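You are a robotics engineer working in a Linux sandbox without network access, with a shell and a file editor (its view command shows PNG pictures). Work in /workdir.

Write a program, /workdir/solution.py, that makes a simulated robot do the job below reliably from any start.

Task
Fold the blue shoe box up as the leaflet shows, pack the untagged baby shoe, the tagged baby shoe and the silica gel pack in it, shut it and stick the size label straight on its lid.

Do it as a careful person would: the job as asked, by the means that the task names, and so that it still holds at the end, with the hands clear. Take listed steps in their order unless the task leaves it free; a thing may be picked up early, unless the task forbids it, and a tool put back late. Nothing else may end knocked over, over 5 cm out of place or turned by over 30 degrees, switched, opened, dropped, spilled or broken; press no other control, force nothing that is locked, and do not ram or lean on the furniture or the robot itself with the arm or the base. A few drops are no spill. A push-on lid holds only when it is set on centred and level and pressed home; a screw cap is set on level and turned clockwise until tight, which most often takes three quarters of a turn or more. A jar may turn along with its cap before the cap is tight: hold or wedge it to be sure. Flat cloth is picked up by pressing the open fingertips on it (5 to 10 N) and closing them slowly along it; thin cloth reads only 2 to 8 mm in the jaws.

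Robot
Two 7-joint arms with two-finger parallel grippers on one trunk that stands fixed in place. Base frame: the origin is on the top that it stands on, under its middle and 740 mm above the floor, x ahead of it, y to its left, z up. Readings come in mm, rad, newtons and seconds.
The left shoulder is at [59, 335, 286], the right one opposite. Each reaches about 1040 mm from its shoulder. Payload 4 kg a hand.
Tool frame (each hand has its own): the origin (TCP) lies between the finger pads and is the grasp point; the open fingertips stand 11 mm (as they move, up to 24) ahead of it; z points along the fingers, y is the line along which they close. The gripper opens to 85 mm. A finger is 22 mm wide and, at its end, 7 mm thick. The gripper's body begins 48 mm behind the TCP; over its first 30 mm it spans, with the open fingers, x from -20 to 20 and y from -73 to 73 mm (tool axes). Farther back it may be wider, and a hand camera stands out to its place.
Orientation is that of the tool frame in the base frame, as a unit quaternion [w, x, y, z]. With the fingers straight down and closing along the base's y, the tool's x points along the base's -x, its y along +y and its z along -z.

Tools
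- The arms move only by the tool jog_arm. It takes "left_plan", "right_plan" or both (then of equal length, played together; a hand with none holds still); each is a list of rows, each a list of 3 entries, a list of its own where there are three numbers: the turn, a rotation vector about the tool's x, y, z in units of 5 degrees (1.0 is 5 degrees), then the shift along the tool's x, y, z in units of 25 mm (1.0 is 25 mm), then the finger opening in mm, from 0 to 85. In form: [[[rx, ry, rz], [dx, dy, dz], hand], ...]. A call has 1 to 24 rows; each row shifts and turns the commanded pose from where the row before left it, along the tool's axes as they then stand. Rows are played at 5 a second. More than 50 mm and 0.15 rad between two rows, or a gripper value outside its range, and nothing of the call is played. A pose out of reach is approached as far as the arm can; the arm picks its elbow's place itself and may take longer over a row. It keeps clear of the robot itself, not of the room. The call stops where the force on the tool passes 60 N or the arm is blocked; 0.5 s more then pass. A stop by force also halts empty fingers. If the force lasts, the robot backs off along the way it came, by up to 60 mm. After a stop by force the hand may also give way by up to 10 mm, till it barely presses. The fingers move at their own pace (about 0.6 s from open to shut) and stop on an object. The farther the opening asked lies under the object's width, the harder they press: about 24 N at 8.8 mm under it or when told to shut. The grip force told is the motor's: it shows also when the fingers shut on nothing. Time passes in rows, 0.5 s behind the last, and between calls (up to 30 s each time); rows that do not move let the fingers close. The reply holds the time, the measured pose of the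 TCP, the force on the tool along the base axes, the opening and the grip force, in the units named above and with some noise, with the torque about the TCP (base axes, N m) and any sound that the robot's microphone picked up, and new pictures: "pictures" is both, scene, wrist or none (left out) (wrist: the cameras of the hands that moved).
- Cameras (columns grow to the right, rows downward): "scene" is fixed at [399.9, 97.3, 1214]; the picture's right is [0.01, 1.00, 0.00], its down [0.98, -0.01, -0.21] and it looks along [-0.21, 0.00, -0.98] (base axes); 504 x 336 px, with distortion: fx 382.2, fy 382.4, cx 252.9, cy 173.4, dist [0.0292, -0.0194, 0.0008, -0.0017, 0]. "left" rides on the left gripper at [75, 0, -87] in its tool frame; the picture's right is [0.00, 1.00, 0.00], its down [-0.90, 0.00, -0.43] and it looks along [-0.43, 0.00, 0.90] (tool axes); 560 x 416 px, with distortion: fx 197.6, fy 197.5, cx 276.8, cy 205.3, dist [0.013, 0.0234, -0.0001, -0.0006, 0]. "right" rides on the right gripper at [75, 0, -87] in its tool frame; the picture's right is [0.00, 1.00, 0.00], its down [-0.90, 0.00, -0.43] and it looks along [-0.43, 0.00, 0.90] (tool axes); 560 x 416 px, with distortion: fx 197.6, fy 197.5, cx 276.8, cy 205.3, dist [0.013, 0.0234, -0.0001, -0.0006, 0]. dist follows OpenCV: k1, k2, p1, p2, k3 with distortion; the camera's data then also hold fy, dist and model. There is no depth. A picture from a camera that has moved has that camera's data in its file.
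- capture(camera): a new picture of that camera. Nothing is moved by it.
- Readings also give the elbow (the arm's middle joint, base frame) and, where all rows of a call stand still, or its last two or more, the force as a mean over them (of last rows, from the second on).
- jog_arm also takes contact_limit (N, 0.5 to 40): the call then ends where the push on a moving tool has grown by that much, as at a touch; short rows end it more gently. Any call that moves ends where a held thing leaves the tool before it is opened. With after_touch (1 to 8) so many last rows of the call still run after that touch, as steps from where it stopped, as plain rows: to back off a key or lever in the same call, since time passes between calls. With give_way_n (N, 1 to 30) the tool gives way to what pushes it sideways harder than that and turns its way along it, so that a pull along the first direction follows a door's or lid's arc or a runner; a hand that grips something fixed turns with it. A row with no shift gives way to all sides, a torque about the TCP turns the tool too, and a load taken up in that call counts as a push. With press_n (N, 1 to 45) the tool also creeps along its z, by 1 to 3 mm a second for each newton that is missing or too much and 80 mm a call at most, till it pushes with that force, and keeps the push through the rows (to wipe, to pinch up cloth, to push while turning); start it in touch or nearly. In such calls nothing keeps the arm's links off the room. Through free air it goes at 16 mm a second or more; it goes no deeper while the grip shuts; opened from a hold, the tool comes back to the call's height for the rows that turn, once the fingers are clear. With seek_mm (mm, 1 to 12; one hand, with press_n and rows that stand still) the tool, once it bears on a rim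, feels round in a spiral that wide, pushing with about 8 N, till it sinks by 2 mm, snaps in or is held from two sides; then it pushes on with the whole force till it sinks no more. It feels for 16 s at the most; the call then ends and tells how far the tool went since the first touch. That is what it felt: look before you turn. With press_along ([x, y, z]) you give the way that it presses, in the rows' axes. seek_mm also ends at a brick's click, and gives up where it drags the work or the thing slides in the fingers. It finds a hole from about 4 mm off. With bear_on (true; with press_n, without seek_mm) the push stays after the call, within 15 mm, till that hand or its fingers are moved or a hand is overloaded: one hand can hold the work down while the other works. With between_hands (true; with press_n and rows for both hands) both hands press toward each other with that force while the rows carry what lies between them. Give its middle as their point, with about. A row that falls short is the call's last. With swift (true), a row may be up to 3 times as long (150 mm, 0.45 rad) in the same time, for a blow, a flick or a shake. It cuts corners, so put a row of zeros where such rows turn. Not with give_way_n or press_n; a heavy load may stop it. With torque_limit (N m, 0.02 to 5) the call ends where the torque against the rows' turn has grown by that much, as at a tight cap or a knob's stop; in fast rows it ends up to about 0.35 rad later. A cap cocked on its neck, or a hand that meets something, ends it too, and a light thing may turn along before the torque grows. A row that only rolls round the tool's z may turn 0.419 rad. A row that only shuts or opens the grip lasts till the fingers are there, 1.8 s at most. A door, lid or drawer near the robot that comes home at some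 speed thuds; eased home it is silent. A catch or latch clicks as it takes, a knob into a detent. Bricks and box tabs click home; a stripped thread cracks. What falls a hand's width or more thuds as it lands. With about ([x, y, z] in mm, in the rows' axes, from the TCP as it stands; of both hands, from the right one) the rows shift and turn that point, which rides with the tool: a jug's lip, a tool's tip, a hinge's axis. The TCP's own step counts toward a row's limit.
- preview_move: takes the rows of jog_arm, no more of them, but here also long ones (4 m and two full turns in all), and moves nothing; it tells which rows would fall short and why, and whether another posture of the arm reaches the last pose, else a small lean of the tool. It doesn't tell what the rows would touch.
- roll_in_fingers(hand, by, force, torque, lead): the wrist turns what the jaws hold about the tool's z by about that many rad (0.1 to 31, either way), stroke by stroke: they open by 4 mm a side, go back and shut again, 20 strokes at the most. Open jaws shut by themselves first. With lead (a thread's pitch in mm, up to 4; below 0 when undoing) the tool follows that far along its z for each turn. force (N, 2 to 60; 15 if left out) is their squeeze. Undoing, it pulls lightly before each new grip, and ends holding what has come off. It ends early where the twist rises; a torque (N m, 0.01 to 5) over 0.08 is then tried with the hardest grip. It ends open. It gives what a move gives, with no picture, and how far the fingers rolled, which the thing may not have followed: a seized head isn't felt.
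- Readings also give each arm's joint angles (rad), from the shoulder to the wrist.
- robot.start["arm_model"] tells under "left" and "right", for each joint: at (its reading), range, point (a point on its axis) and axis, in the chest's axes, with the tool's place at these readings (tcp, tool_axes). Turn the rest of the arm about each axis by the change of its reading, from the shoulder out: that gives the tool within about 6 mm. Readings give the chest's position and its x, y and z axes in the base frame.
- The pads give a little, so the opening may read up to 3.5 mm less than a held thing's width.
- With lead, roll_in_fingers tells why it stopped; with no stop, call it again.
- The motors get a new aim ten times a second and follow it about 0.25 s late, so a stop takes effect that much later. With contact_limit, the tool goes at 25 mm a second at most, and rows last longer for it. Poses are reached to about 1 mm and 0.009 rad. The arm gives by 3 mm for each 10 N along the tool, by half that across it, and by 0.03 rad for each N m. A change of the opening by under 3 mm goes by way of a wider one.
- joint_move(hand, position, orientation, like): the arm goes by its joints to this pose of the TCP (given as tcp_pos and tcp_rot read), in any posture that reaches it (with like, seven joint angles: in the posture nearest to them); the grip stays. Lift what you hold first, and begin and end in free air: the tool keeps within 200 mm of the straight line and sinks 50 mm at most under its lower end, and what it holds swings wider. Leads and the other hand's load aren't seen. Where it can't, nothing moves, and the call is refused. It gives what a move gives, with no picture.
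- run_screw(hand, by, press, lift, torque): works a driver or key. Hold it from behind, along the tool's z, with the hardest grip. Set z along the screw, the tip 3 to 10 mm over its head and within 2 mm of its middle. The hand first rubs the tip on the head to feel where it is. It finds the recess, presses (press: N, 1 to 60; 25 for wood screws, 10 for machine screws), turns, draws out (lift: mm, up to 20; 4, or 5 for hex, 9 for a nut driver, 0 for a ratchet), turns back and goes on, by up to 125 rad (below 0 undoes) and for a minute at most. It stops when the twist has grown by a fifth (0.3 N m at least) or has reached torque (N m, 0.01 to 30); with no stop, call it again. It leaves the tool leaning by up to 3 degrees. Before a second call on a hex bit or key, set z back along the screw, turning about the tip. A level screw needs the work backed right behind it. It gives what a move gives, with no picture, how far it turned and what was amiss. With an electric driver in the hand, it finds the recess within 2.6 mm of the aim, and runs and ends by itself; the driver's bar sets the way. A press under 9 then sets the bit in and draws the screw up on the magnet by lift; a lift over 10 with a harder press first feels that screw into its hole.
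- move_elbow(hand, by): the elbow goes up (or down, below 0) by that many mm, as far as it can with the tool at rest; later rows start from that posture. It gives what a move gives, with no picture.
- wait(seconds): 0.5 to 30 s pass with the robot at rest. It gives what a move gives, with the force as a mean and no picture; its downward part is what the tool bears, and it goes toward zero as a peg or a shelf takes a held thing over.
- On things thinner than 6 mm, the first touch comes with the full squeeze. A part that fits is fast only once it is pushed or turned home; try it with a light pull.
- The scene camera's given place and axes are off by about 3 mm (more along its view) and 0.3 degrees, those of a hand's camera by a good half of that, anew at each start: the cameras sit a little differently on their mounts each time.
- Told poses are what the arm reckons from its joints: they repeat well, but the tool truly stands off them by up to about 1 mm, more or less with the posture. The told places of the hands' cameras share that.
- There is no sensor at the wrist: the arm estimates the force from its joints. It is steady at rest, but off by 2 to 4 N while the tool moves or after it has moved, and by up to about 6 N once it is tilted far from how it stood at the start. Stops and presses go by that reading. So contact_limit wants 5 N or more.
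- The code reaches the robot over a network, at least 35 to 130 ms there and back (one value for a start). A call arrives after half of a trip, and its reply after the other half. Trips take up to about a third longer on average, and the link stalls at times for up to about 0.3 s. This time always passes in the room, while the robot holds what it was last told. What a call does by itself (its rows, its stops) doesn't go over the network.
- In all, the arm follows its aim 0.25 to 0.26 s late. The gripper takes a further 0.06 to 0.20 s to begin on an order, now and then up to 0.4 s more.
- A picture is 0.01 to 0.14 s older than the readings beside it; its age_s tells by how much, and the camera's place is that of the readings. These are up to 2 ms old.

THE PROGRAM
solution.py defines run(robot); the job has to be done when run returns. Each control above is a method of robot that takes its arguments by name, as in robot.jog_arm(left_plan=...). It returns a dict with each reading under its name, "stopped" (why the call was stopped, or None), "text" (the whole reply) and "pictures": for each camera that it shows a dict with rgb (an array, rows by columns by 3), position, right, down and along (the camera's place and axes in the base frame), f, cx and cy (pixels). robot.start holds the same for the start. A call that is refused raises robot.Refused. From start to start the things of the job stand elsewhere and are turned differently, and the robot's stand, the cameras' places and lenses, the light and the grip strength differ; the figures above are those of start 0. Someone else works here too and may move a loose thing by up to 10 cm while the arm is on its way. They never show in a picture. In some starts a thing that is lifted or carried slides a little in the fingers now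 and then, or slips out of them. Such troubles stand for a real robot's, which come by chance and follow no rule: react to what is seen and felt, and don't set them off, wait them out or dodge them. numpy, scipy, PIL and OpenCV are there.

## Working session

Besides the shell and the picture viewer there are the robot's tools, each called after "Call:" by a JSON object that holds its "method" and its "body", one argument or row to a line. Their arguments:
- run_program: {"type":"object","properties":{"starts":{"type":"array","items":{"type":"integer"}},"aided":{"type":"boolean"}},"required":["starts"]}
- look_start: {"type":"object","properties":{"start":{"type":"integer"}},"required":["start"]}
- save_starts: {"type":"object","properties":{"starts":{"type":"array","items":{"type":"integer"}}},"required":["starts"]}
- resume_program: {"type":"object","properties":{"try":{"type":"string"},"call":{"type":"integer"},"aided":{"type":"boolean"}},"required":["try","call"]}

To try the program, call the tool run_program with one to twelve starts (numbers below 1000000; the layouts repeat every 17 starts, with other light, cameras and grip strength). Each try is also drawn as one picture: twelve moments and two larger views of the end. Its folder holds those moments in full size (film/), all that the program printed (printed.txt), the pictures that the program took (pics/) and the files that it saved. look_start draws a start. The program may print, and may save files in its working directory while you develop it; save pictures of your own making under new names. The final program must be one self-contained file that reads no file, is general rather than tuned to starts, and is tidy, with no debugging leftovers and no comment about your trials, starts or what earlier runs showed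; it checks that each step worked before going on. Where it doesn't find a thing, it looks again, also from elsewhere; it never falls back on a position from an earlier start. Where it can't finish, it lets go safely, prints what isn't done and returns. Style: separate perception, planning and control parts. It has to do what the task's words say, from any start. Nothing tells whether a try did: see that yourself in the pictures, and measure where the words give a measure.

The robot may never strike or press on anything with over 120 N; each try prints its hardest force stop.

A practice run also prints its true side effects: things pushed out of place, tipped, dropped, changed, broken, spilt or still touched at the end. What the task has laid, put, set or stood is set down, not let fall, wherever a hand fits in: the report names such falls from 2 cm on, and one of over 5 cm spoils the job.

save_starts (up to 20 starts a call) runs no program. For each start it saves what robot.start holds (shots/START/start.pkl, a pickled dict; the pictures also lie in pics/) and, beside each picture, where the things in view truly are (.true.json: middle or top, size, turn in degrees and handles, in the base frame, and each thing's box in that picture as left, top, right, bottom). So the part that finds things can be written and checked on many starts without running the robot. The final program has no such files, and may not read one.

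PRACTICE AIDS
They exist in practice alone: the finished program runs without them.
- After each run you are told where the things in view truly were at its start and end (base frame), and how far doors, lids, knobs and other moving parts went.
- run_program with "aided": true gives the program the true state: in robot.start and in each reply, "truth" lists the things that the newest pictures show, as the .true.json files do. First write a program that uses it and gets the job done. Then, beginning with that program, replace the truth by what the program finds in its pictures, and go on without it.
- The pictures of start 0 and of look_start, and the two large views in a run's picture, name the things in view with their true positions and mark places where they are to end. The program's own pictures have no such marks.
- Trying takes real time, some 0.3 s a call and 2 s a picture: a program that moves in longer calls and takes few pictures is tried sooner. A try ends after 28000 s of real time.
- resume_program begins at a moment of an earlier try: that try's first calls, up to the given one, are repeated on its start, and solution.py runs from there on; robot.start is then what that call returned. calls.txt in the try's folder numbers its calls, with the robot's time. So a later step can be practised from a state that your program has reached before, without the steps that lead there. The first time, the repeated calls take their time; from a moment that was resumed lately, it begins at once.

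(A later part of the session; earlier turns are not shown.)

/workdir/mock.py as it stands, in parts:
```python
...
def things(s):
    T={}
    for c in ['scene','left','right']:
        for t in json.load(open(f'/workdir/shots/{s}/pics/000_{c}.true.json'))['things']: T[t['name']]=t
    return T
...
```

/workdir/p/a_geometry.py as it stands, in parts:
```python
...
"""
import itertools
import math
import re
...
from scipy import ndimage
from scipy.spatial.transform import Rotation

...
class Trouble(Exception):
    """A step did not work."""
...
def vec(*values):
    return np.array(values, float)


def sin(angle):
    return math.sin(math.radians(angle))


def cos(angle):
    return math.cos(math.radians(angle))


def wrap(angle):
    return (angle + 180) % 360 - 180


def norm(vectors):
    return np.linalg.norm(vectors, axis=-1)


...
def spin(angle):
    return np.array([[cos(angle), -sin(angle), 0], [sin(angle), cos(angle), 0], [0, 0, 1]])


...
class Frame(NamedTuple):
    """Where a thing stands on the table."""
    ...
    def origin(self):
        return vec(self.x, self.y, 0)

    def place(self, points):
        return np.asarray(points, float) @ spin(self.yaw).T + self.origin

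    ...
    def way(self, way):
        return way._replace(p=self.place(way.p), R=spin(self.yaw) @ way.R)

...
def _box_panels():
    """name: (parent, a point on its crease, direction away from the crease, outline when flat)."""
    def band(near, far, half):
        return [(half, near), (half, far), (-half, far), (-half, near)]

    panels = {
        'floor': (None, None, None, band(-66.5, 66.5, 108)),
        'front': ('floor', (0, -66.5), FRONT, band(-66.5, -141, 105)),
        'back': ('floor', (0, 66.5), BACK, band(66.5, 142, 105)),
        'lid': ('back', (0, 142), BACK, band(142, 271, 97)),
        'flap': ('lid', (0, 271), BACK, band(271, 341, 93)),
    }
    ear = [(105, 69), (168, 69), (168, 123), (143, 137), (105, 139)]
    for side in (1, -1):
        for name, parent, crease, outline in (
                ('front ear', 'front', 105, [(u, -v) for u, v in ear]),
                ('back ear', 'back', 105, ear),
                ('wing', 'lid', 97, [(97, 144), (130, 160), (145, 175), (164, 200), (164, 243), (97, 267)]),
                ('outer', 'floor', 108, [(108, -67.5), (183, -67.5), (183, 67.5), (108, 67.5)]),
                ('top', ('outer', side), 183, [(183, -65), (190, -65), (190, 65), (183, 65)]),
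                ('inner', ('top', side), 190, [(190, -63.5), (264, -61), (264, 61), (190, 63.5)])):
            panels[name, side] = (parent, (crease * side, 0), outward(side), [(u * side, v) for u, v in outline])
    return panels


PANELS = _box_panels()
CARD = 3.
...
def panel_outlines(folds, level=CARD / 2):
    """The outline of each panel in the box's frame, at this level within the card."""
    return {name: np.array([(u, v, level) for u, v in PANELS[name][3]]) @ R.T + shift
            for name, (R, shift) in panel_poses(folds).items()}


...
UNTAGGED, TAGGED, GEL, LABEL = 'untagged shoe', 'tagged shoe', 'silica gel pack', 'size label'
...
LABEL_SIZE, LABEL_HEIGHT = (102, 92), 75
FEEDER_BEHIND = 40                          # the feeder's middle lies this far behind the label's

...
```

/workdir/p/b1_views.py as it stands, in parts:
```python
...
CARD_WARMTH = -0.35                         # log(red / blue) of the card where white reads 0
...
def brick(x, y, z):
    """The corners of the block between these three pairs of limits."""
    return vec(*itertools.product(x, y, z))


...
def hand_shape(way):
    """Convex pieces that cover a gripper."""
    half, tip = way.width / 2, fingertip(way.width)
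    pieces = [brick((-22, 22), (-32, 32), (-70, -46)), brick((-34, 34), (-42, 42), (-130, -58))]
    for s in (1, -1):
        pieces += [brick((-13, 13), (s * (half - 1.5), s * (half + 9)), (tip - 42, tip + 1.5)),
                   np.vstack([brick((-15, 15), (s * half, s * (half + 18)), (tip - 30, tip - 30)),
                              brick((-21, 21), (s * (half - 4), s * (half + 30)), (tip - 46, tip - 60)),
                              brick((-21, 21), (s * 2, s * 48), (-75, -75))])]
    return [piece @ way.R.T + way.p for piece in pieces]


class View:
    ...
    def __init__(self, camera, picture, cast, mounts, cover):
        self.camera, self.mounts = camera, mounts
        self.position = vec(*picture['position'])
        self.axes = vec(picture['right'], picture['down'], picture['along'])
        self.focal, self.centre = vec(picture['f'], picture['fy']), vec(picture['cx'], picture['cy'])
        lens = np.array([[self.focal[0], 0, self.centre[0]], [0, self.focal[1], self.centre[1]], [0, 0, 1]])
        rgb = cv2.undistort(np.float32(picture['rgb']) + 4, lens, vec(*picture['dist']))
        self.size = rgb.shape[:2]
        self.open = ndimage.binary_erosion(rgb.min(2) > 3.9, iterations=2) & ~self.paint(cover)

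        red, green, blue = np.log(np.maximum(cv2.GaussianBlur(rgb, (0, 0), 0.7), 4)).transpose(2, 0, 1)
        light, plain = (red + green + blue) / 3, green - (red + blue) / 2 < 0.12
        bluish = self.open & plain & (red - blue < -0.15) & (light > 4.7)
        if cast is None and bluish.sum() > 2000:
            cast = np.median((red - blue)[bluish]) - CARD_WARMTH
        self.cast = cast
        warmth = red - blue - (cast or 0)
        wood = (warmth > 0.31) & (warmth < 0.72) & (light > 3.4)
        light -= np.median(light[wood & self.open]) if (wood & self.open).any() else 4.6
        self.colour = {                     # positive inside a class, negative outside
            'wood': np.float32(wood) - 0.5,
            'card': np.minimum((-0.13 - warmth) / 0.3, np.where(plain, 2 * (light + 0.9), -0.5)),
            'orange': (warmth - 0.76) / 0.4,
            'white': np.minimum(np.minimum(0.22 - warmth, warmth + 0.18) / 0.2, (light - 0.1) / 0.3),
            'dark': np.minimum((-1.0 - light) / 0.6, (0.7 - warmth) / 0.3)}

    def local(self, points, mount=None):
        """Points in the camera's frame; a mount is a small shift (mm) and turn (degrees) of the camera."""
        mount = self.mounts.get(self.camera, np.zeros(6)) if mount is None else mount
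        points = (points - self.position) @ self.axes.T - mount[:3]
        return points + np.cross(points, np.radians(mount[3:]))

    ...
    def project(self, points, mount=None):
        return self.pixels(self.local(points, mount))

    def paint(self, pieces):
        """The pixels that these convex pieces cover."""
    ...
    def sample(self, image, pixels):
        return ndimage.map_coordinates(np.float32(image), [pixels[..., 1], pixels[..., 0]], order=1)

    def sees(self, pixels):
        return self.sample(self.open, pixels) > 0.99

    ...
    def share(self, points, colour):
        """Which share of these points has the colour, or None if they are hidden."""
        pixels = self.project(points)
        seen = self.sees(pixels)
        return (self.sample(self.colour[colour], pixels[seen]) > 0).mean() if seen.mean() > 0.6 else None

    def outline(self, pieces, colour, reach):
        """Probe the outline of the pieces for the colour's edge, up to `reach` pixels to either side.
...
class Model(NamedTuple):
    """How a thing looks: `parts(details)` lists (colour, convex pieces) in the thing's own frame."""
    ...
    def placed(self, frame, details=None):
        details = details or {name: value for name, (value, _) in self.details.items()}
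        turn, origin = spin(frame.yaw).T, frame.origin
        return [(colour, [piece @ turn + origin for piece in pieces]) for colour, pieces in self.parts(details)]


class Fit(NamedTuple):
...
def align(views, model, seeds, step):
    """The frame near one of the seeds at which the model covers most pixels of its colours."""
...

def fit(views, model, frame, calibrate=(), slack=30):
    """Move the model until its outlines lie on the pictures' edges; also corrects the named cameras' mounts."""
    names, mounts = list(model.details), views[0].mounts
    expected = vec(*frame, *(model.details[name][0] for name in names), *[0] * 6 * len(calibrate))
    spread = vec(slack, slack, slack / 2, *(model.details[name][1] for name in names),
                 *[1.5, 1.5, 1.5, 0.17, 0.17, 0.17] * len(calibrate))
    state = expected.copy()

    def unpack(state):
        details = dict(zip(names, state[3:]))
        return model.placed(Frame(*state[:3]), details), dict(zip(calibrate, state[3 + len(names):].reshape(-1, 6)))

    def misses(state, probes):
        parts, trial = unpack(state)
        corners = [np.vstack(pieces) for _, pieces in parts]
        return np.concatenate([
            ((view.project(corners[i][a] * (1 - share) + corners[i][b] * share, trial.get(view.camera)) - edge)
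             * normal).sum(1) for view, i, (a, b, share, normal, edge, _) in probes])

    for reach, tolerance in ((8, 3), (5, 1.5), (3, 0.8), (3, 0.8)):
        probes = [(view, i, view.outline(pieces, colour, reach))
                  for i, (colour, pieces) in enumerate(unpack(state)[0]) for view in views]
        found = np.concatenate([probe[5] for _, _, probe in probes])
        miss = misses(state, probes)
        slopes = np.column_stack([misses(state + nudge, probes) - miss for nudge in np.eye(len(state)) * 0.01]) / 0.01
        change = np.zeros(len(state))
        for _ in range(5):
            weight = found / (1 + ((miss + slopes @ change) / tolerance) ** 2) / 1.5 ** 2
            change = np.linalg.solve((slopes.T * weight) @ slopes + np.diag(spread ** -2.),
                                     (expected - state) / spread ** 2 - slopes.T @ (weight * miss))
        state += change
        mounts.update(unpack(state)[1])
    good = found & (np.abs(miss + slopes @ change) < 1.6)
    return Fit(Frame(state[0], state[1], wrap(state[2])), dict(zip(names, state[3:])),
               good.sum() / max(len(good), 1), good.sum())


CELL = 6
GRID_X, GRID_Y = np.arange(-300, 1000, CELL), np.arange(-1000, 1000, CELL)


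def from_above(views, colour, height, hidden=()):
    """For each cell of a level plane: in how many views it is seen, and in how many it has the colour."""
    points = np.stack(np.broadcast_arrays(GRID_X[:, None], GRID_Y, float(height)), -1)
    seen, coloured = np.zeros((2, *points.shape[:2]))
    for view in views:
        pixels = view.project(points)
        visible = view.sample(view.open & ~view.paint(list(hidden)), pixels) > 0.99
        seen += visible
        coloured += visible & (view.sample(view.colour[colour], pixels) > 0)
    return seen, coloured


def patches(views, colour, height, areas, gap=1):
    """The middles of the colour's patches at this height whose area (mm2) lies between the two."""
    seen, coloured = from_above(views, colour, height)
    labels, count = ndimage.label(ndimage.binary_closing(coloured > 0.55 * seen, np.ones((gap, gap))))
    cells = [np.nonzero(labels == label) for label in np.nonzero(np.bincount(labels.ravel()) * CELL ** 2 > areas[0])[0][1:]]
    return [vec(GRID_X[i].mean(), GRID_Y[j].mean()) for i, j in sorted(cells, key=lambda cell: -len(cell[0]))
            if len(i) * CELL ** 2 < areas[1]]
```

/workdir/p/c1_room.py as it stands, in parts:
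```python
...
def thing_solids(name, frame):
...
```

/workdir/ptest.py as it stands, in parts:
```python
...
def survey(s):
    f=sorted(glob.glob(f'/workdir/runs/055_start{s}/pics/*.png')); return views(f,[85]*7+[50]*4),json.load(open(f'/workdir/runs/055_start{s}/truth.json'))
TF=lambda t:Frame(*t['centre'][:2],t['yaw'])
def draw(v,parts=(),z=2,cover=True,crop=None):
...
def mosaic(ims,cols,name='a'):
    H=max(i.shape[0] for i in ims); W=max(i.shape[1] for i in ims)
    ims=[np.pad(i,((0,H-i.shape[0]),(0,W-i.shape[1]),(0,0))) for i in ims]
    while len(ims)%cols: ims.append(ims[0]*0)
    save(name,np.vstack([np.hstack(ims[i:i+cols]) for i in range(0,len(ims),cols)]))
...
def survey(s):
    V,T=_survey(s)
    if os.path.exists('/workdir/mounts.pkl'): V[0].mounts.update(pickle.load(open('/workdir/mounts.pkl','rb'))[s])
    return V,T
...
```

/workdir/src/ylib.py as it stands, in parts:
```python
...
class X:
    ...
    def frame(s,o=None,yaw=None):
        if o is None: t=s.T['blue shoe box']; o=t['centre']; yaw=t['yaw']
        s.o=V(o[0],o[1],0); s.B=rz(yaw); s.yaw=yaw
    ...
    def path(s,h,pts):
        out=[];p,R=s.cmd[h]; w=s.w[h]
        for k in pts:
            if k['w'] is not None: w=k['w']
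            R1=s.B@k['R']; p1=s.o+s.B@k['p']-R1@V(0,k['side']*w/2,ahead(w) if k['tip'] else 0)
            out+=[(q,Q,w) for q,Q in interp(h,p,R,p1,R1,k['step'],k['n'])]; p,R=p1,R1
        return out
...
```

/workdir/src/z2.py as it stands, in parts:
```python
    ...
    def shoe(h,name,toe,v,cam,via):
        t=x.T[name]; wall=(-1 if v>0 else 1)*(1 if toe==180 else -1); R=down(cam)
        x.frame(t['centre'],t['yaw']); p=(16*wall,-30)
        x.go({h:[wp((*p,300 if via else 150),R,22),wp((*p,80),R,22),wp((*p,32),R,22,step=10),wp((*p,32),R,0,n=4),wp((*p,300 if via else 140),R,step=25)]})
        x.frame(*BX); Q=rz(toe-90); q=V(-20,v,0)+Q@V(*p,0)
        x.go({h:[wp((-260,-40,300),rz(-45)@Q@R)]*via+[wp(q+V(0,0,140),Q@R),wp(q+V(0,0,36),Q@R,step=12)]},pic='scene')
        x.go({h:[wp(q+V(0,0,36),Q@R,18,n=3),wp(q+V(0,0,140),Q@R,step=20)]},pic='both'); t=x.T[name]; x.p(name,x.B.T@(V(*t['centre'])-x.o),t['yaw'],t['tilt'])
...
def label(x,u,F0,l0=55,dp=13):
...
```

```bash
cd /workdir && python - <<'EOF'
import re
s=open('p/a_geometry.py').read()
s=s.replace("band(-66.5, -141, 105)","band(-66.5, -141.5, 105)").replace("band(271, 341, 93)","band(271, 340.3, 93)")
s=s.replace("(168, 123), (143, 137), (105, 139)]","(168, 123), (143, 137.5), (105, 139.5)]")
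s=s.replace("[(97, 144), (130, 160), (145, 175), (164, 200), (164, 243), (97, 267)]","[(97, 143), (130, 156), (146, 173), (164, 199), (164, 242), (97, 266)]")
s=s.replace("[(108, -67.5), (183, -67.5), (183, 67.5), (108, 67.5)]","[(108, -68), (183, -68), (183, 68), (108, 68)]")
s=s.replace("FEEDER_BEHIND = 40 ","FEEDER_BEHIND = 37 ")
open('p/a_geometry.py','w').write(s)
s=open('p/b1_views.py').read()
a=s.index("    pieces = [brick((-22, 22)"); b=s.index("    return [piece @ way.R.T + way.p")
s=s[:a]+'''    pieces = [brick((-38, 38), (-38, 38), (-130, -72)), brick((-18, 18), (-30, 30), (-75, -54))]
    for s in (1, -1):
        pieces += [brick((-12.5, 12.5), (s * (half - 1), s * (half + 9)), (tip - 42, tip + 1)),
                   np.vstack([brick((-15, 15), (s * half, s * (half + 16)), (tip - 32, tip - 32)),
                              brick((-20, 20), (s * (half - 3), s * (half + 28)), (tip - 52, tip - 60)),
                              brick((-20, 20), (s * 4, s * 46), (-78, -78))])]
'''+s[b:]
a=s.index("        bluish = self.open"); b=s.index("    def local(")
s=s[:a]+'''        bluish = self.open & plain & (red - blue < -0.15) & (light > 4.7)
        if cast is None and bluish.sum() > 2000:
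            counts, warmths = np.histogram((red - blue)[bluish], np.arange(-0.7, -0.14, 0.01))
            cast = warmths[ndimage.gaussian_filter1d(counts * 1., 1.5).argmax()] + 0.005 - CARD_WARMTH
        self.cast = cast
        warmth = red - blue - (cast or 0)
        wood = (warmth > 0.34) & (warmth < 0.74) & (light > 3.4) & plain
        table = wood & self.open
        table_warmth, table_light = np.median([warmth[table], light[table]], 1) if table.sum() > 500 else (0.5, 4.6)
        light -= table_light
        self.colour = {                     # positive inside a class, negative outside
            'wood': np.float32(wood) - 0.5,
            'card': np.minimum((-0.17 - warmth) / 0.25, np.where(plain, 2 * (light + 0.8), -0.5)),
            'orange': (warmth - table_warmth - 0.22) / 0.3,
            'white': np.minimum(np.minimum(0.25 - warmth, warmth + 0.2) / 0.15, (light - 0.05) / 0.3),
            'grey': np.minimum(np.minimum(0.2 - warmth, warmth + 0.25) / 0.15, (0.05 - light) / 0.3),
            'dark': np.minimum((-0.4 - light) / 0.6, (0.65 - warmth) / 0.2)}

'''+s[b:]
open('p/b1_views.py','w').write(s)
EOF
cat > p/b2_things.py <<'EOF'

# ======================================================================================
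# Perception: the things of the job
# ======================================================================================

def box_model(folds, loose=None):
    """The box with these crease angles; `loose` tells how far some of them may be off."""
    def parts(details):
        angles = {**folds, **details}
        under, over = panel_outlines(angles, 0), panel_outlines(angles, CARD)
        return [('card', [np.vstack([under[name], over[name]]) for name in PANELS])]

    return Model(parts, {name: (folds.get(name, 0), spread) for name, spread in (loose or {}).items()})


def mirrored(*points):
    return vec(*((s * x, y, z) for x, y, z in points for s in (1, -1)))


SHOE_UPPER = mirrored((4, 67, 14), (13, 64, 14), (20, 56, 14), (24.5, 42, 14), (25, 25, 14), (23, 0, 14), (20, -30, 18),
                      (16, -48, 22), (10, 59, 27), (18, 45, 29), (22, 15, 42), (22, 3, 42), (14, 15, 49), (18, -40, 38))
SHOE_OPENING = mirrored((7, -7, 51), (12.5, -15, 48), (13, -32, 48), (10.5, -43, 50), (4, -49.5, 52))
SHOE_TAG = vec(*itertools.product((-12, -6, 0, 6, 12), (12, 16, 34, 39), (52,)))


def thing_model(name, level=0):
    """A shoe, the gel pack or the label on its feeder, standing at this level."""
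    if name == GEL:
        parts = [('white', [np.vstack([brick((-19.5, 19.5), (-12, 12), (14, 23)), brick((-17, 17), (-14.5, 14.5), (14, 23))])])]
    elif name == LABEL:
        parts = [('white', [brick((-51, 51), (-46, 46), (LABEL_HEIGHT,))]),
                 ('grey', [brick((-57, 57), (46, 95), (LABEL_HEIGHT,))])]
    else:
        parts = [('orange', [SHOE_UPPER]), ('dark', [SHOE_OPENING])]
    return Model(lambda _: [(colour, [piece + (0, 0, level) for piece in pieces]) for colour, pieces in parts])


def mean_share(views, points, colour):
    shares = [share for share in (view.share(points, colour) for view in views) if share is not None]
    return np.mean(shares) if shares else 0


def locate(views, model, places, turns, step):
    """The model's best fit near these places (x, y)."""
    seeds = [Frame(x, y, yaw) for x, y in places for yaw in turns]
    return fit(views, model, align(views, model, seeds, step), slack=12)


def find_blank(views):
    model = box_model({})
    fits = [fit(views, model, align(views, model, [Frame(*(middle - spin(yaw)[:2, :2] @ (0, 55)), yaw)
                                                   for yaw in range(0, 360, 15)], 24))
            for middle in patches(views, 'card', CARD, (25000, 200000), 3)[:2]]
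    return max((found for found in fits if found.quality > 0.45), key=lambda found: found.support, default=None)


def find_shoes(views, level=0):
    """The shoes in view, with the share of white where the tag would lie."""
    shoes = []
    for middle in patches(views, 'orange', level + 30, (700, 24000), 3)[:5]:
        places = [middle + shift for shift in itertools.product((-25, 0, 25), repeat=2)]
        for _ in range(2):
            model = thing_model(TAGGED, level)
            taken = [view.without([piece for shoe, _ in shoes for piece in model.placed(shoe.frame)[0][1]]) for view in views]
            found = locate(taken, model, places, range(0, 360, 30), 10)
            if found.quality < 0.3 or found.support < 20:
                break
            shoes.append((found, mean_share(views, found.frame.place(SHOE_TAG + (0, 0, level)), 'white')))
    return sorted(shoes, key=lambda shoe: -shoe[0].quality)[:2]


def find_gel(views):
    ring = vec(*((36 * cos(angle), 32 * sin(angle), 0) for angle in range(0, 360, 15)))
    best = (0.35, None)
    for middle in patches(views, 'white', 20, (300, 4000), 2):
        if max(view.share(ring + vec(*middle, 0), 'wood') or 0 for view in views) > 0.5:
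            found = locate(views, thing_model(GEL), [middle], range(0, 180, 30), 6)
            best = max(best, (found.quality * min(1, found.support / 25), found), key=lambda entry: entry[0])
    return best[1]


def find_label(views):
    best = (0.45, None)
    for middle in patches(views, 'white', LABEL_HEIGHT, (2500, 16000), 4):
        found = locate(views, thing_model(LABEL), [middle], range(0, 360, 15), 12)
        feeder = mean_share(views, found.frame.place(vec(*itertools.product(range(-45, 46, 15), (58, 70, 82), (LABEL_HEIGHT,)))), 'grey')
        best = max(best, (found.quality * feeder * min(1, found.support / 40), found), key=lambda entry: entry[0])
    return best[1]
EOF
python - <<'EOF'
s=open('/workdir/p/b1_views.py').read()
s=s.replace('''    def local(self, points, mount=None):''','''    def without(self, pieces):
        """The same view with these pieces covered too."""
        view = copy.copy(self)
        view.open = self.open & ~self.paint(pieces)
        return view

    def local(self, points, mount=None):''')
s=s.replace("def from_above(views, colour, height, hidden=()):","def from_above(views, colour, height):").replace("visible = view.sample(view.open & ~view.paint(list(hidden)), pixels) > 0.99","visible = view.sees(pixels)")
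open('/workdir/p/b1_views.py','w').write(s)
s=open('/workdir/p/a_geometry.py').read()
s=s.replace("import itertools\n","import copy\nimport itertools\n")
open('/workdir/p/a_geometry.py','w').write(s)
EOF
cat > /tmp/t.py <<'EOF'
import sys; sys.path.insert(0,'/workdir')
from ptest import *
def err(f,t,m=360):
    if f is None: return 'None'
    F=TF(t); d=F.local(f.frame.origin); return '(%.1f %.1f %.1f q%.2f n%d)'%(d[0],d[1],(f.frame.yaw-F.yaw+m/2)%m-m/2,f.quality,f.support)
ims=[]
for s in (0,1,14,26,41,61):
    V,T=survey(s); SH=[T['untagged baby shoe'],T['tagged baby shoe']]
    near=lambda f:min(SH,key=lambda t:norm(TF(t).origin-f.frame.origin))
    for W in (V[2:5],V[:7]):
        t=time.time(); b=find_blank(W); sh=find_shoes(W); g=find_gel(W); l=find_label(W)
        print(s,'box',err(b,T['blue shoe box']),*[near(f)['name'][0]+err(f,near(f))+'%.2f'%k for f,k in sh],'gel',err(g,T['silica gel pack'],180),'label',err(l,T['size label']),'%.1f'%(time.time()-t))
    o=[]
    for v,n,tn in zip(V[7:],(UNTAGGED,TAGGED,GEL,LABEL),('untagged baby shoe','tagged baby shoe','silica gel pack','size label')):
        F=TF(T[tn]); M=thing_model(n); f=locate([v],M,[(F.x+8,F.y-9)],range(0,360,30),10); o.append(err(f,T[tn],180 if n==GEL else 360)+('%.2f'%mean_share([v],f.frame.place(SHOE_TAG),'white') if 'shoe' in n else ''))
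        ims.append(draw(v,M.placed(f.frame),2,crop=(*f.frame.origin[:2],40,270)))
    print('     close',*o)
mosaic([ims[4*j+i] for i in range(4) for j in range(6)],6)
EOF
python /tmp/t.py
```

```text
0 box (1.1 -0.6 0.2 q0.67 n329) u(-0.6 -3.8 3.7 q0.35 n45)0.35 gel (0.8 -2.2 -1.7 q0.69 n27) label None 1.4
0 box (0.5 -0.4 0.2 q0.81 n971) t(-0.3 0.3 1.2 q0.45 n166)0.80 u(-1.4 7.4 -0.8 q0.38 n89)0.26 gel (0.7 0.4 -0.2 q0.62 n46) label None 3.4
     close (-0.5 -4.0 0.6 q0.42 n46)0.05 (0.1 -1.6 1.3 q0.58 n65)0.95 (0.1 -4.4 -0.7 q0.69 n25) (-0.5 -0.2 0.1 q0.91 n170)
1 box (-1.2 0.4 -0.3 q0.97 n498) t(-3.7 4.4 -2.8 q0.72 n26)0.00 u(6.1 18.2 166.7 q0.56 n25)0.00 gel (1.6 1.5 -1.9 q0.64 n23) label (-1.5 1.7 -1.1 q0.74 n150) 1.9
1 box (-0.9 0.2 -0.3 q0.97 n1342) u(2.1 -4.0 2.7 q0.61 n98)0.00 t(-0.5 -1.8 2.2 q0.52 n147)0.60 gel (0.9 1.0 -1.9 q0.55 n55) label (0.2 1.7 -0.4 q0.71 n150) 4.4
     close (-0.1 -1.0 1.2 q0.57 n62)0.00 (0.5 -1.4 -0.5 q0.57 n63)1.00 (-0.8 1.3 -3.1 q0.75 n27) (-1.4 0.2 0.4 q0.78 n138)
14 box (-1.8 -0.5 0.3 q0.79 n414) u(3.4 1.1 -2.5 q0.63 n60)0.00 t(-2.4 14.4 1.3 q0.51 n45)0.43 gel (-13.7 7.8 -8.4 q0.82 n14) label (-2.3 -0.1 -0.0 q0.76 n158) 1.8
14 box (-1.1 -0.5 0.2 q0.89 n1275) u(3.6 1.7 -2.4 q0.64 n65)0.00 t(-0.6 20.1 -176.8 q0.39 n75)0.30 gel (0.2 -1.4 -88.0 q0.65 n22) label (-0.1 -1.0 -0.0 q0.71 n408) 4.2
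     close (0.8 -0.4 0.3 q0.67 n74)0.00 (-0.3 -2.1 0.7 q0.59 n65)1.00 (-0.0 -2.0 4.1 q0.81 n29) (0.5 0.2 0.1 q0.81 n173)
26 box (1.5 -0.9 0.6 q0.96 n495) gel (5.5 1.0 7.7 q0.68 n15) label (1.0 1.9 -0.1 q0.67 n153) 1.6
26 box (1.3 -1.0 0.5 q0.97 n1287) u(-1.0 -2.6 -0.8 q0.65 n112)0.17 t(-1.4 -3.7 -0.9 q0.45 n129)0.93 gel None label (1.3 -1.4 -0.4 q0.72 n230) 5.3
     close (-0.6 -4.5 -1.3 q0.62 n68)0.00 (-2.3 -2.9 0.8 q0.58 n65)1.00 (3.5 -0.5 2.6 q0.94 n32) (1.5 -0.3 -0.5 q0.98 n158)
41 box (-0.5 -0.4 0.2 q0.87 n550) t(0.2 -0.5 -0.4 q0.49 n66)0.48 u(-12.4 67.9 -160.9 q0.42 n25)0.00 gel (2.1 0.1 0.1 q0.71 n29) label (-2.9 -1.1 -0.2 q0.70 n166) 1.9
41 box (-0.1 -0.2 0.3 q0.92 n1268) u(-2.8 -1.5 2.2 q0.53 n97)0.00 t(-1.0 -0.1 0.8 q0.47 n116)0.51 gel (0.6 0.5 0.9 q0.68 n50) label (-2.0 -0.6 0.2 q0.84 n472) 4.4
     close (0.9 -2.0 -0.2 q0.66 n74)0.00 (0.3 -2.3 0.1 q0.53 n59)0.95 (1.4 -0.1 3.1 q0.83 n30) (-1.3 -0.9 0.1 q0.99 n161)
61 box (0.8 -0.2 -0.3 q0.72 n345) t(-4.7 20.3 8.5 q0.40 n46)0.17 u(6.4 1.5 -9.6 q0.38 n30)0.50 gel (-0.3 -1.6 -5.0 q0.73 n33) label (-0.8 0.4 0.7 q0.86 n167) 1.9
61 box (0.5 -0.4 -0.3 q0.86 n1026) u(1.2 0.5 -2.2 q0.56 n97)0.25 t(-0.5 -2.6 0.1 q0.43 n89)0.57 gel (-0.9 -1.0 -1.5 q0.80 n94) label (-1.2 -1.4 0.3 q0.79 n227) 5.0
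     close (0.3 -2.9 -0.6 q0.70 n77)0.00 (0.5 0.7 0.0 q0.56 n61)0.75 (-2.9 -1.4 -1.9 q0.81 n30) (-1.4 -0.1 0.0 q0.77 n137)
```

View /workdir/v/a.png

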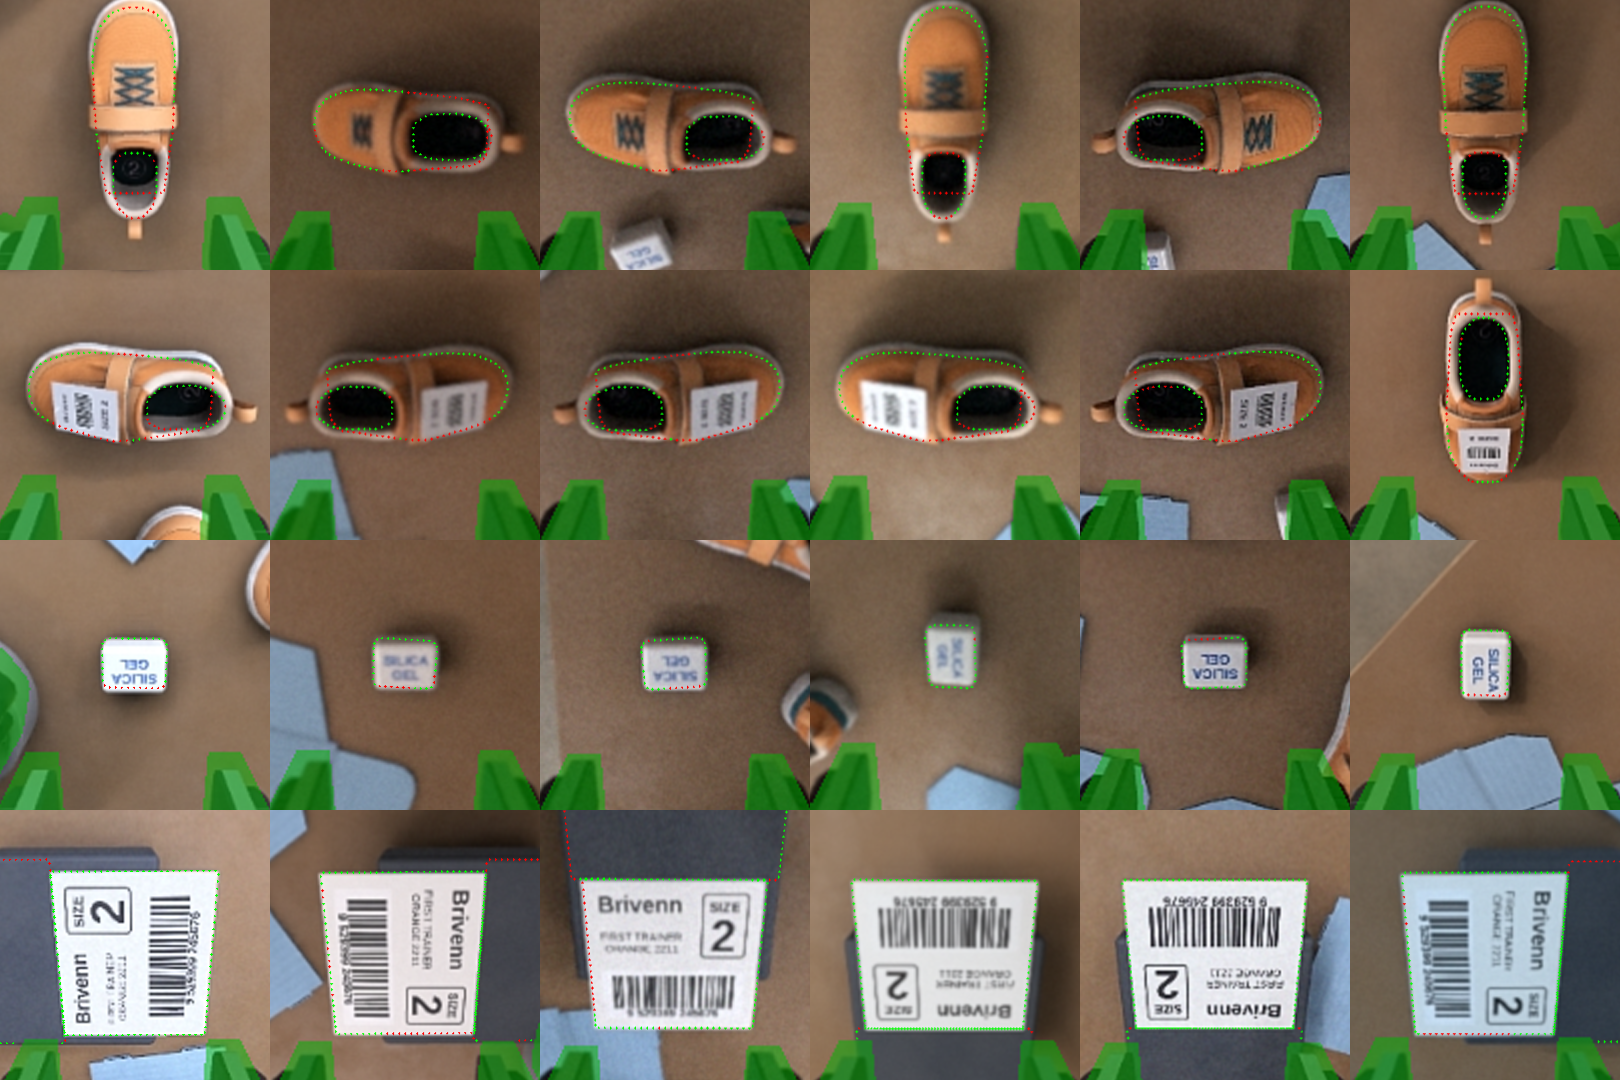

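```bash
cd /workdir && python - <<'EOF'
s=open('/workdir/p/b1_views.py').read()
a=s.index("def fit(views"); b=s.index("CELL = 6")
s=s[:a]+'''def fit(views, model, frame, calibrate=(), slack=30):
    """Move the model until its outlines lie on the pictures' edges; also corrects the named cameras' mounts."""
    names, mounts = list(model.details), views[0].mounts
    unknowns = [*zip(frame, (slack, slack, slack / 2)), *model.details.values(),
                *[(0, spread) for spread in (1.5, 1.5, 1.5, 0.17, 0.17, 0.17)] * len(calibrate),
                (0, 0.15)]                  # last: how far blur moves all edges outward, in pixels
    expected, spread = vec(*unknowns).T
    state = expected.copy()

    def unpack(state):
        details = dict(zip(names, state[3:]))
        return model.placed(Frame(*state[:3]), details), dict(zip(calibrate, state[3 + len(names):-1].reshape(-1, 6)))

    def misses(state, probes):
        parts, trial = unpack(state)
        corners = [np.vstack(pieces) for _, pieces in parts]
        return state[-1] + np.concatenate([
            ((view.project(corners[i][a] * (1 - share) + corners[i][b] * share, trial.get(view.camera)) - edge)
             * normal).sum(1) for view, i, (a, b, share, normal, edge, _) in probes])

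    for reach, tolerance in ((8, 3), (5, 2), (3, 1.2), (3, 1.2)):
        probes = [(view, i, view.outline(pieces, colour, reach))
                  for i, (colour, pieces) in enumerate(unpack(state)[0]) for view in views]
        found = np.concatenate([probe[5] for _, _, probe in probes])
        miss = misses(state, probes)
        slopes = np.column_stack([misses(state + nudge, probes) - miss for nudge in np.eye(len(state)) * 0.01]) / 0.01
        change = np.zeros(len(state))
        for _ in range(5):
            weight = found / (1 + ((miss + slopes @ change) / tolerance) ** 2) / 1.5 ** 2
            change = np.linalg.solve((slopes.T * weight) @ slopes + np.diag(spread ** -2.),
                                     (expected - state) / spread ** 2 - slopes.T @ (weight * miss))
        state += change
        mounts.update(unpack(state)[1])
    good = found & (np.abs(miss + slopes @ change) < 1.6)
    return Fit(Frame(state[0], state[1], wrap(state[2])), dict(zip(names, state[3:])),
               good.sum() / max(len(good), 1), good.sum())


'''+s[b:]
s=s.replace("(0, 0.15)] ","(0, 0.4)]  ")
open('/workdir/p/b1_views.py','w').write(s)
s=open('/workdir/p/b2_things.py').read()
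s=s.replace("(4, 67, 14), (13, 64, 14), (20, 56, 14)","(4, 64.5, 14), (12.5, 62, 14), (19.5, 54.5, 14)").replace("(10, 59, 27)","(10, 57, 27)")
s=s.replace("(7, -7, 51), (12.5, -15, 48), (13, -32, 48), (10.5, -43, 50), (4, -49.5, 52)","(8, -8, 51), (12.5, -14, 48), (13, -32, 47), (11, -44, 50), (4, -50.5, 52)")
s=s.replace("brick((-19.5, 19.5), (-12, 12), (14, 23)), brick((-17, 17), (-14.5, 14.5), (14, 23))","brick((-20, 20), (-12, 12), (6, 23)), brick((-17, 17), (-15, 15), (6, 23))")
s+='''

class TableMap:
    """Where the table top is, and what stands on it besides the known things."""
    LAYERS = ((0, 40), (40, 90), (90, 150), (150, 210), (210, 285))

    def __init__(self, views, known):
        views = [view.without(known) for view in views]
        seen, wood = from_above(views, 'wood', 0)
        bare = ndimage.binary_opening(wood > 0.5 * seen, np.ones((5, 5)))
        labels, _ = ndimage.label(ndimage.binary_dilation(bare, iterations=8))
        sizes = np.bincount(labels[bare], minlength=1)
        i, j = np.nonzero(bare & (sizes[np.minimum(labels, len(sizes) - 1)] > 0.2 * sizes.max()))
        if len(i) < 100:
            raise Trouble('the table was not seen')
        self.edges = ConvexHull(np.column_stack([GRID_X[i], GRID_Y[j]])).equations
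        cells = np.stack(np.broadcast_arrays(GRID_X[:, None], GRID_Y), -1)
        solid = (seen > 0) & (self.inside(cells) > 15)
        self.gaps = []
        for low, _ in self.LAYERS:
            solid = ndimage.binary_opening(solid & (from_above(views, 'wood', low)[1] == 0), np.ones((7, 7)))
            self.gaps.append(ndimage.distance_transform_edt(~solid) * CELL if solid.any() else np.full(solid.shape, 1e3))

    def inside(self, points):
        """How far the points lie inside the table's edge."""
        return -(points[..., :2] @ self.edges[:, :2].T + self.edges[:, 2]).max(-1)

    def to_clutter(self, points):
        i, j = (np.clip(np.round((points[:, axis] - grid[0]) / CELL), 0, len(grid) - 1).astype(int)
                for axis, grid in enumerate((GRID_X, GRID_Y)))
        return np.min([np.hypot(gap[i, j], np.maximum(0, points[:, 2] - high))
                       for gap, (_, high) in zip(self.gaps, self.LAYERS)], 0)
'''
open('/workdir/p/b2_things.py','w').write(s)
s=open('/workdir/p/a_geometry.py').read()
s=s.replace("from scipy.spatial.transform","from scipy.spatial import ConvexHull\nfrom scipy.spatial.transform")
open('/workdir/p/a_geometry.py','w').write(s)
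EOF
python /tmp/t.py | grep close
cat >> ptest.py <<'EOF'
TN={UNTAGGED:'untagged baby shoe',TAGGED:'tagged baby shoe',GEL:'silica gel pack',LABEL:'size label'}
def known_pieces(B,things):
    P=box_model({}).placed(B)[0][1]
    for n,F in things.items():
        P=P+[brick(*zip(-h-12,h+12))@R.T+m for m,R,h in thing_solids(n,F).blocks]
    return P
def tabledraw(TM,B,th,sc=.25):
    cells=np.stack(np.broadcast_arrays(GRID_X[:,None],GRID_Y),-1); im=np.zeros(cells.shape[:2]+(3,),np.uint8); im[TM.inside(cells)>0]=(120,90,60)
    for k,g in enumerate(TM.gaps): im[g==0]=(130+30*k,130+30*k,255-40*k)
    im=cv2.resize(im,None,fx=CELL*sc,fy=CELL*sc,interpolation=cv2.INTER_NEAREST)
    P=lambda p:np.int32(np.c_[(p[:,1]-GRID_Y[0])*sc,(p[:,0]-GRID_X[0])*sc])
    for Bi,fo,c in B:
        for p in box_model(fo).placed(Bi)[0][1]: cv2.polylines(im,[cv2.convexHull(P(p))],True,c)
    for n,F in th.items():
        for m,R,h in thing_solids(n,F).blocks: cv2.polylines(im,[cv2.convexHull(P(brick(*zip(-h,h))@R.T+m))],True,(255,160,0))
    for p in [(60,330),(60,-330),(0,0)]: cv2.circle(im,tuple(P(vec(p))[0]),int(48*sc),(0,255,0),1)
    return im
EOF
cat > /tmp/t2.py <<'EOF'
import sys; sys.path.insert(0,'/workdir')
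from ptest import *
ims=[]; out={}
for s in range(17):
    S={0:0,1:1,14:14,9:26,7:41,10:61}
    if s in S: V,T=survey(S[s])
    else: V=views(sorted(glob.glob(f'/workdir/shots/{s}/pics/000_*.png')),[85]*3); T=things(s)
    B=TF(T['blue shoe box']); th={n:TF(T[t]) for n,t in TN.items()}
    t=time.time(); TM=TableMap(V,known_pieces(B,th)); print(s,'%.1f'%(time.time()-t),TM.inside(B.origin).round(),(TM.inside(B.origin)+B.x).round(),end=' | ')
    im=tabledraw(TM,[(B,{},(100,180,255))],th,.2); cv2.putText(im,str(s),(5,20),0,.7,(255,255,0),2); ims.append(im); out[s]=(TM.edges,[g.astype('f4') for g in TM.gaps])
mosaic(ims,4); pickle.dump(out,open('/workdir/tables.pkl','wb'))
EOF
python /tmp/t2.py
```

```text
     close (-0.6 -3.4 0.7 q0.50 n55)0.05 (0.1 -0.1 1.4 q0.56 n63)0.90 (0.1 -2.1 -0.3 q1.00 n36) (-0.7 -0.2 0.1 q0.91 n170)
     close (-0.1 0.1 0.9 q0.62 n66)0.00 (0.7 0.4 -0.5 q0.61 n67)0.95 (-0.5 -0.5 -1.1 q1.00 n36) (-0.8 -0.3 0.4 q0.88 n154)
     close (0.9 0.9 -0.1 q0.70 n78)0.00 (-0.3 -0.6 0.9 q0.62 n70)1.00 (-0.0 -0.3 0.7 q1.00 n36) (-0.4 -0.2 0.1 q0.99 n210)
     close (-0.6 -2.1 -1.2 q0.68 n75)0.00 (24.3 7.4 40.4 q0.17 n20)0.60 (5.5 -2.6 80.9 q0.59 n22) (1.3 0.3 -0.3 q0.98 n157)
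     close (0.9 -1.0 0.0 q0.71 n79)0.00 (0.5 -1.0 0.1 q0.60 n67)0.95 (1.5 0.2 0.0 q1.00 n36) (-1.3 -0.8 0.0 q0.99 n161)
     close (0.3 -1.1 -0.5 q0.71 n80)0.00 (0.9 1.8 -0.1 q0.56 n61)0.75 (-0.6 -1.4 -1.1 q1.00 n36) (-0.8 -0.4 0.3 q0.88 n157)
0 0.5 169.0 396.0 | 1 0.5 130.0 610.0 | 2 0.2 175.0 442.0 | 3 0.2 142.0 456.0 | 4 0.2 155.0 446.0 | 5 0.2 136.0 449.0 | 6 0.2 109.0 447.0 | 7 0.5 137.0 450.0 | 8 0.2 203.0 450.0 | 9 0.5 122.0 448.0 | 10 0.5 192.0 450.0 | 11 0.2 146.0 409.0 | 12 0.2 139.0 447.0 | 13 0.2 46.0 339.0 | 14 0.5 286.0 524.0 | 15 0.2 112.0 450.0 | 16 0.3 176.0 452.0 | 
```

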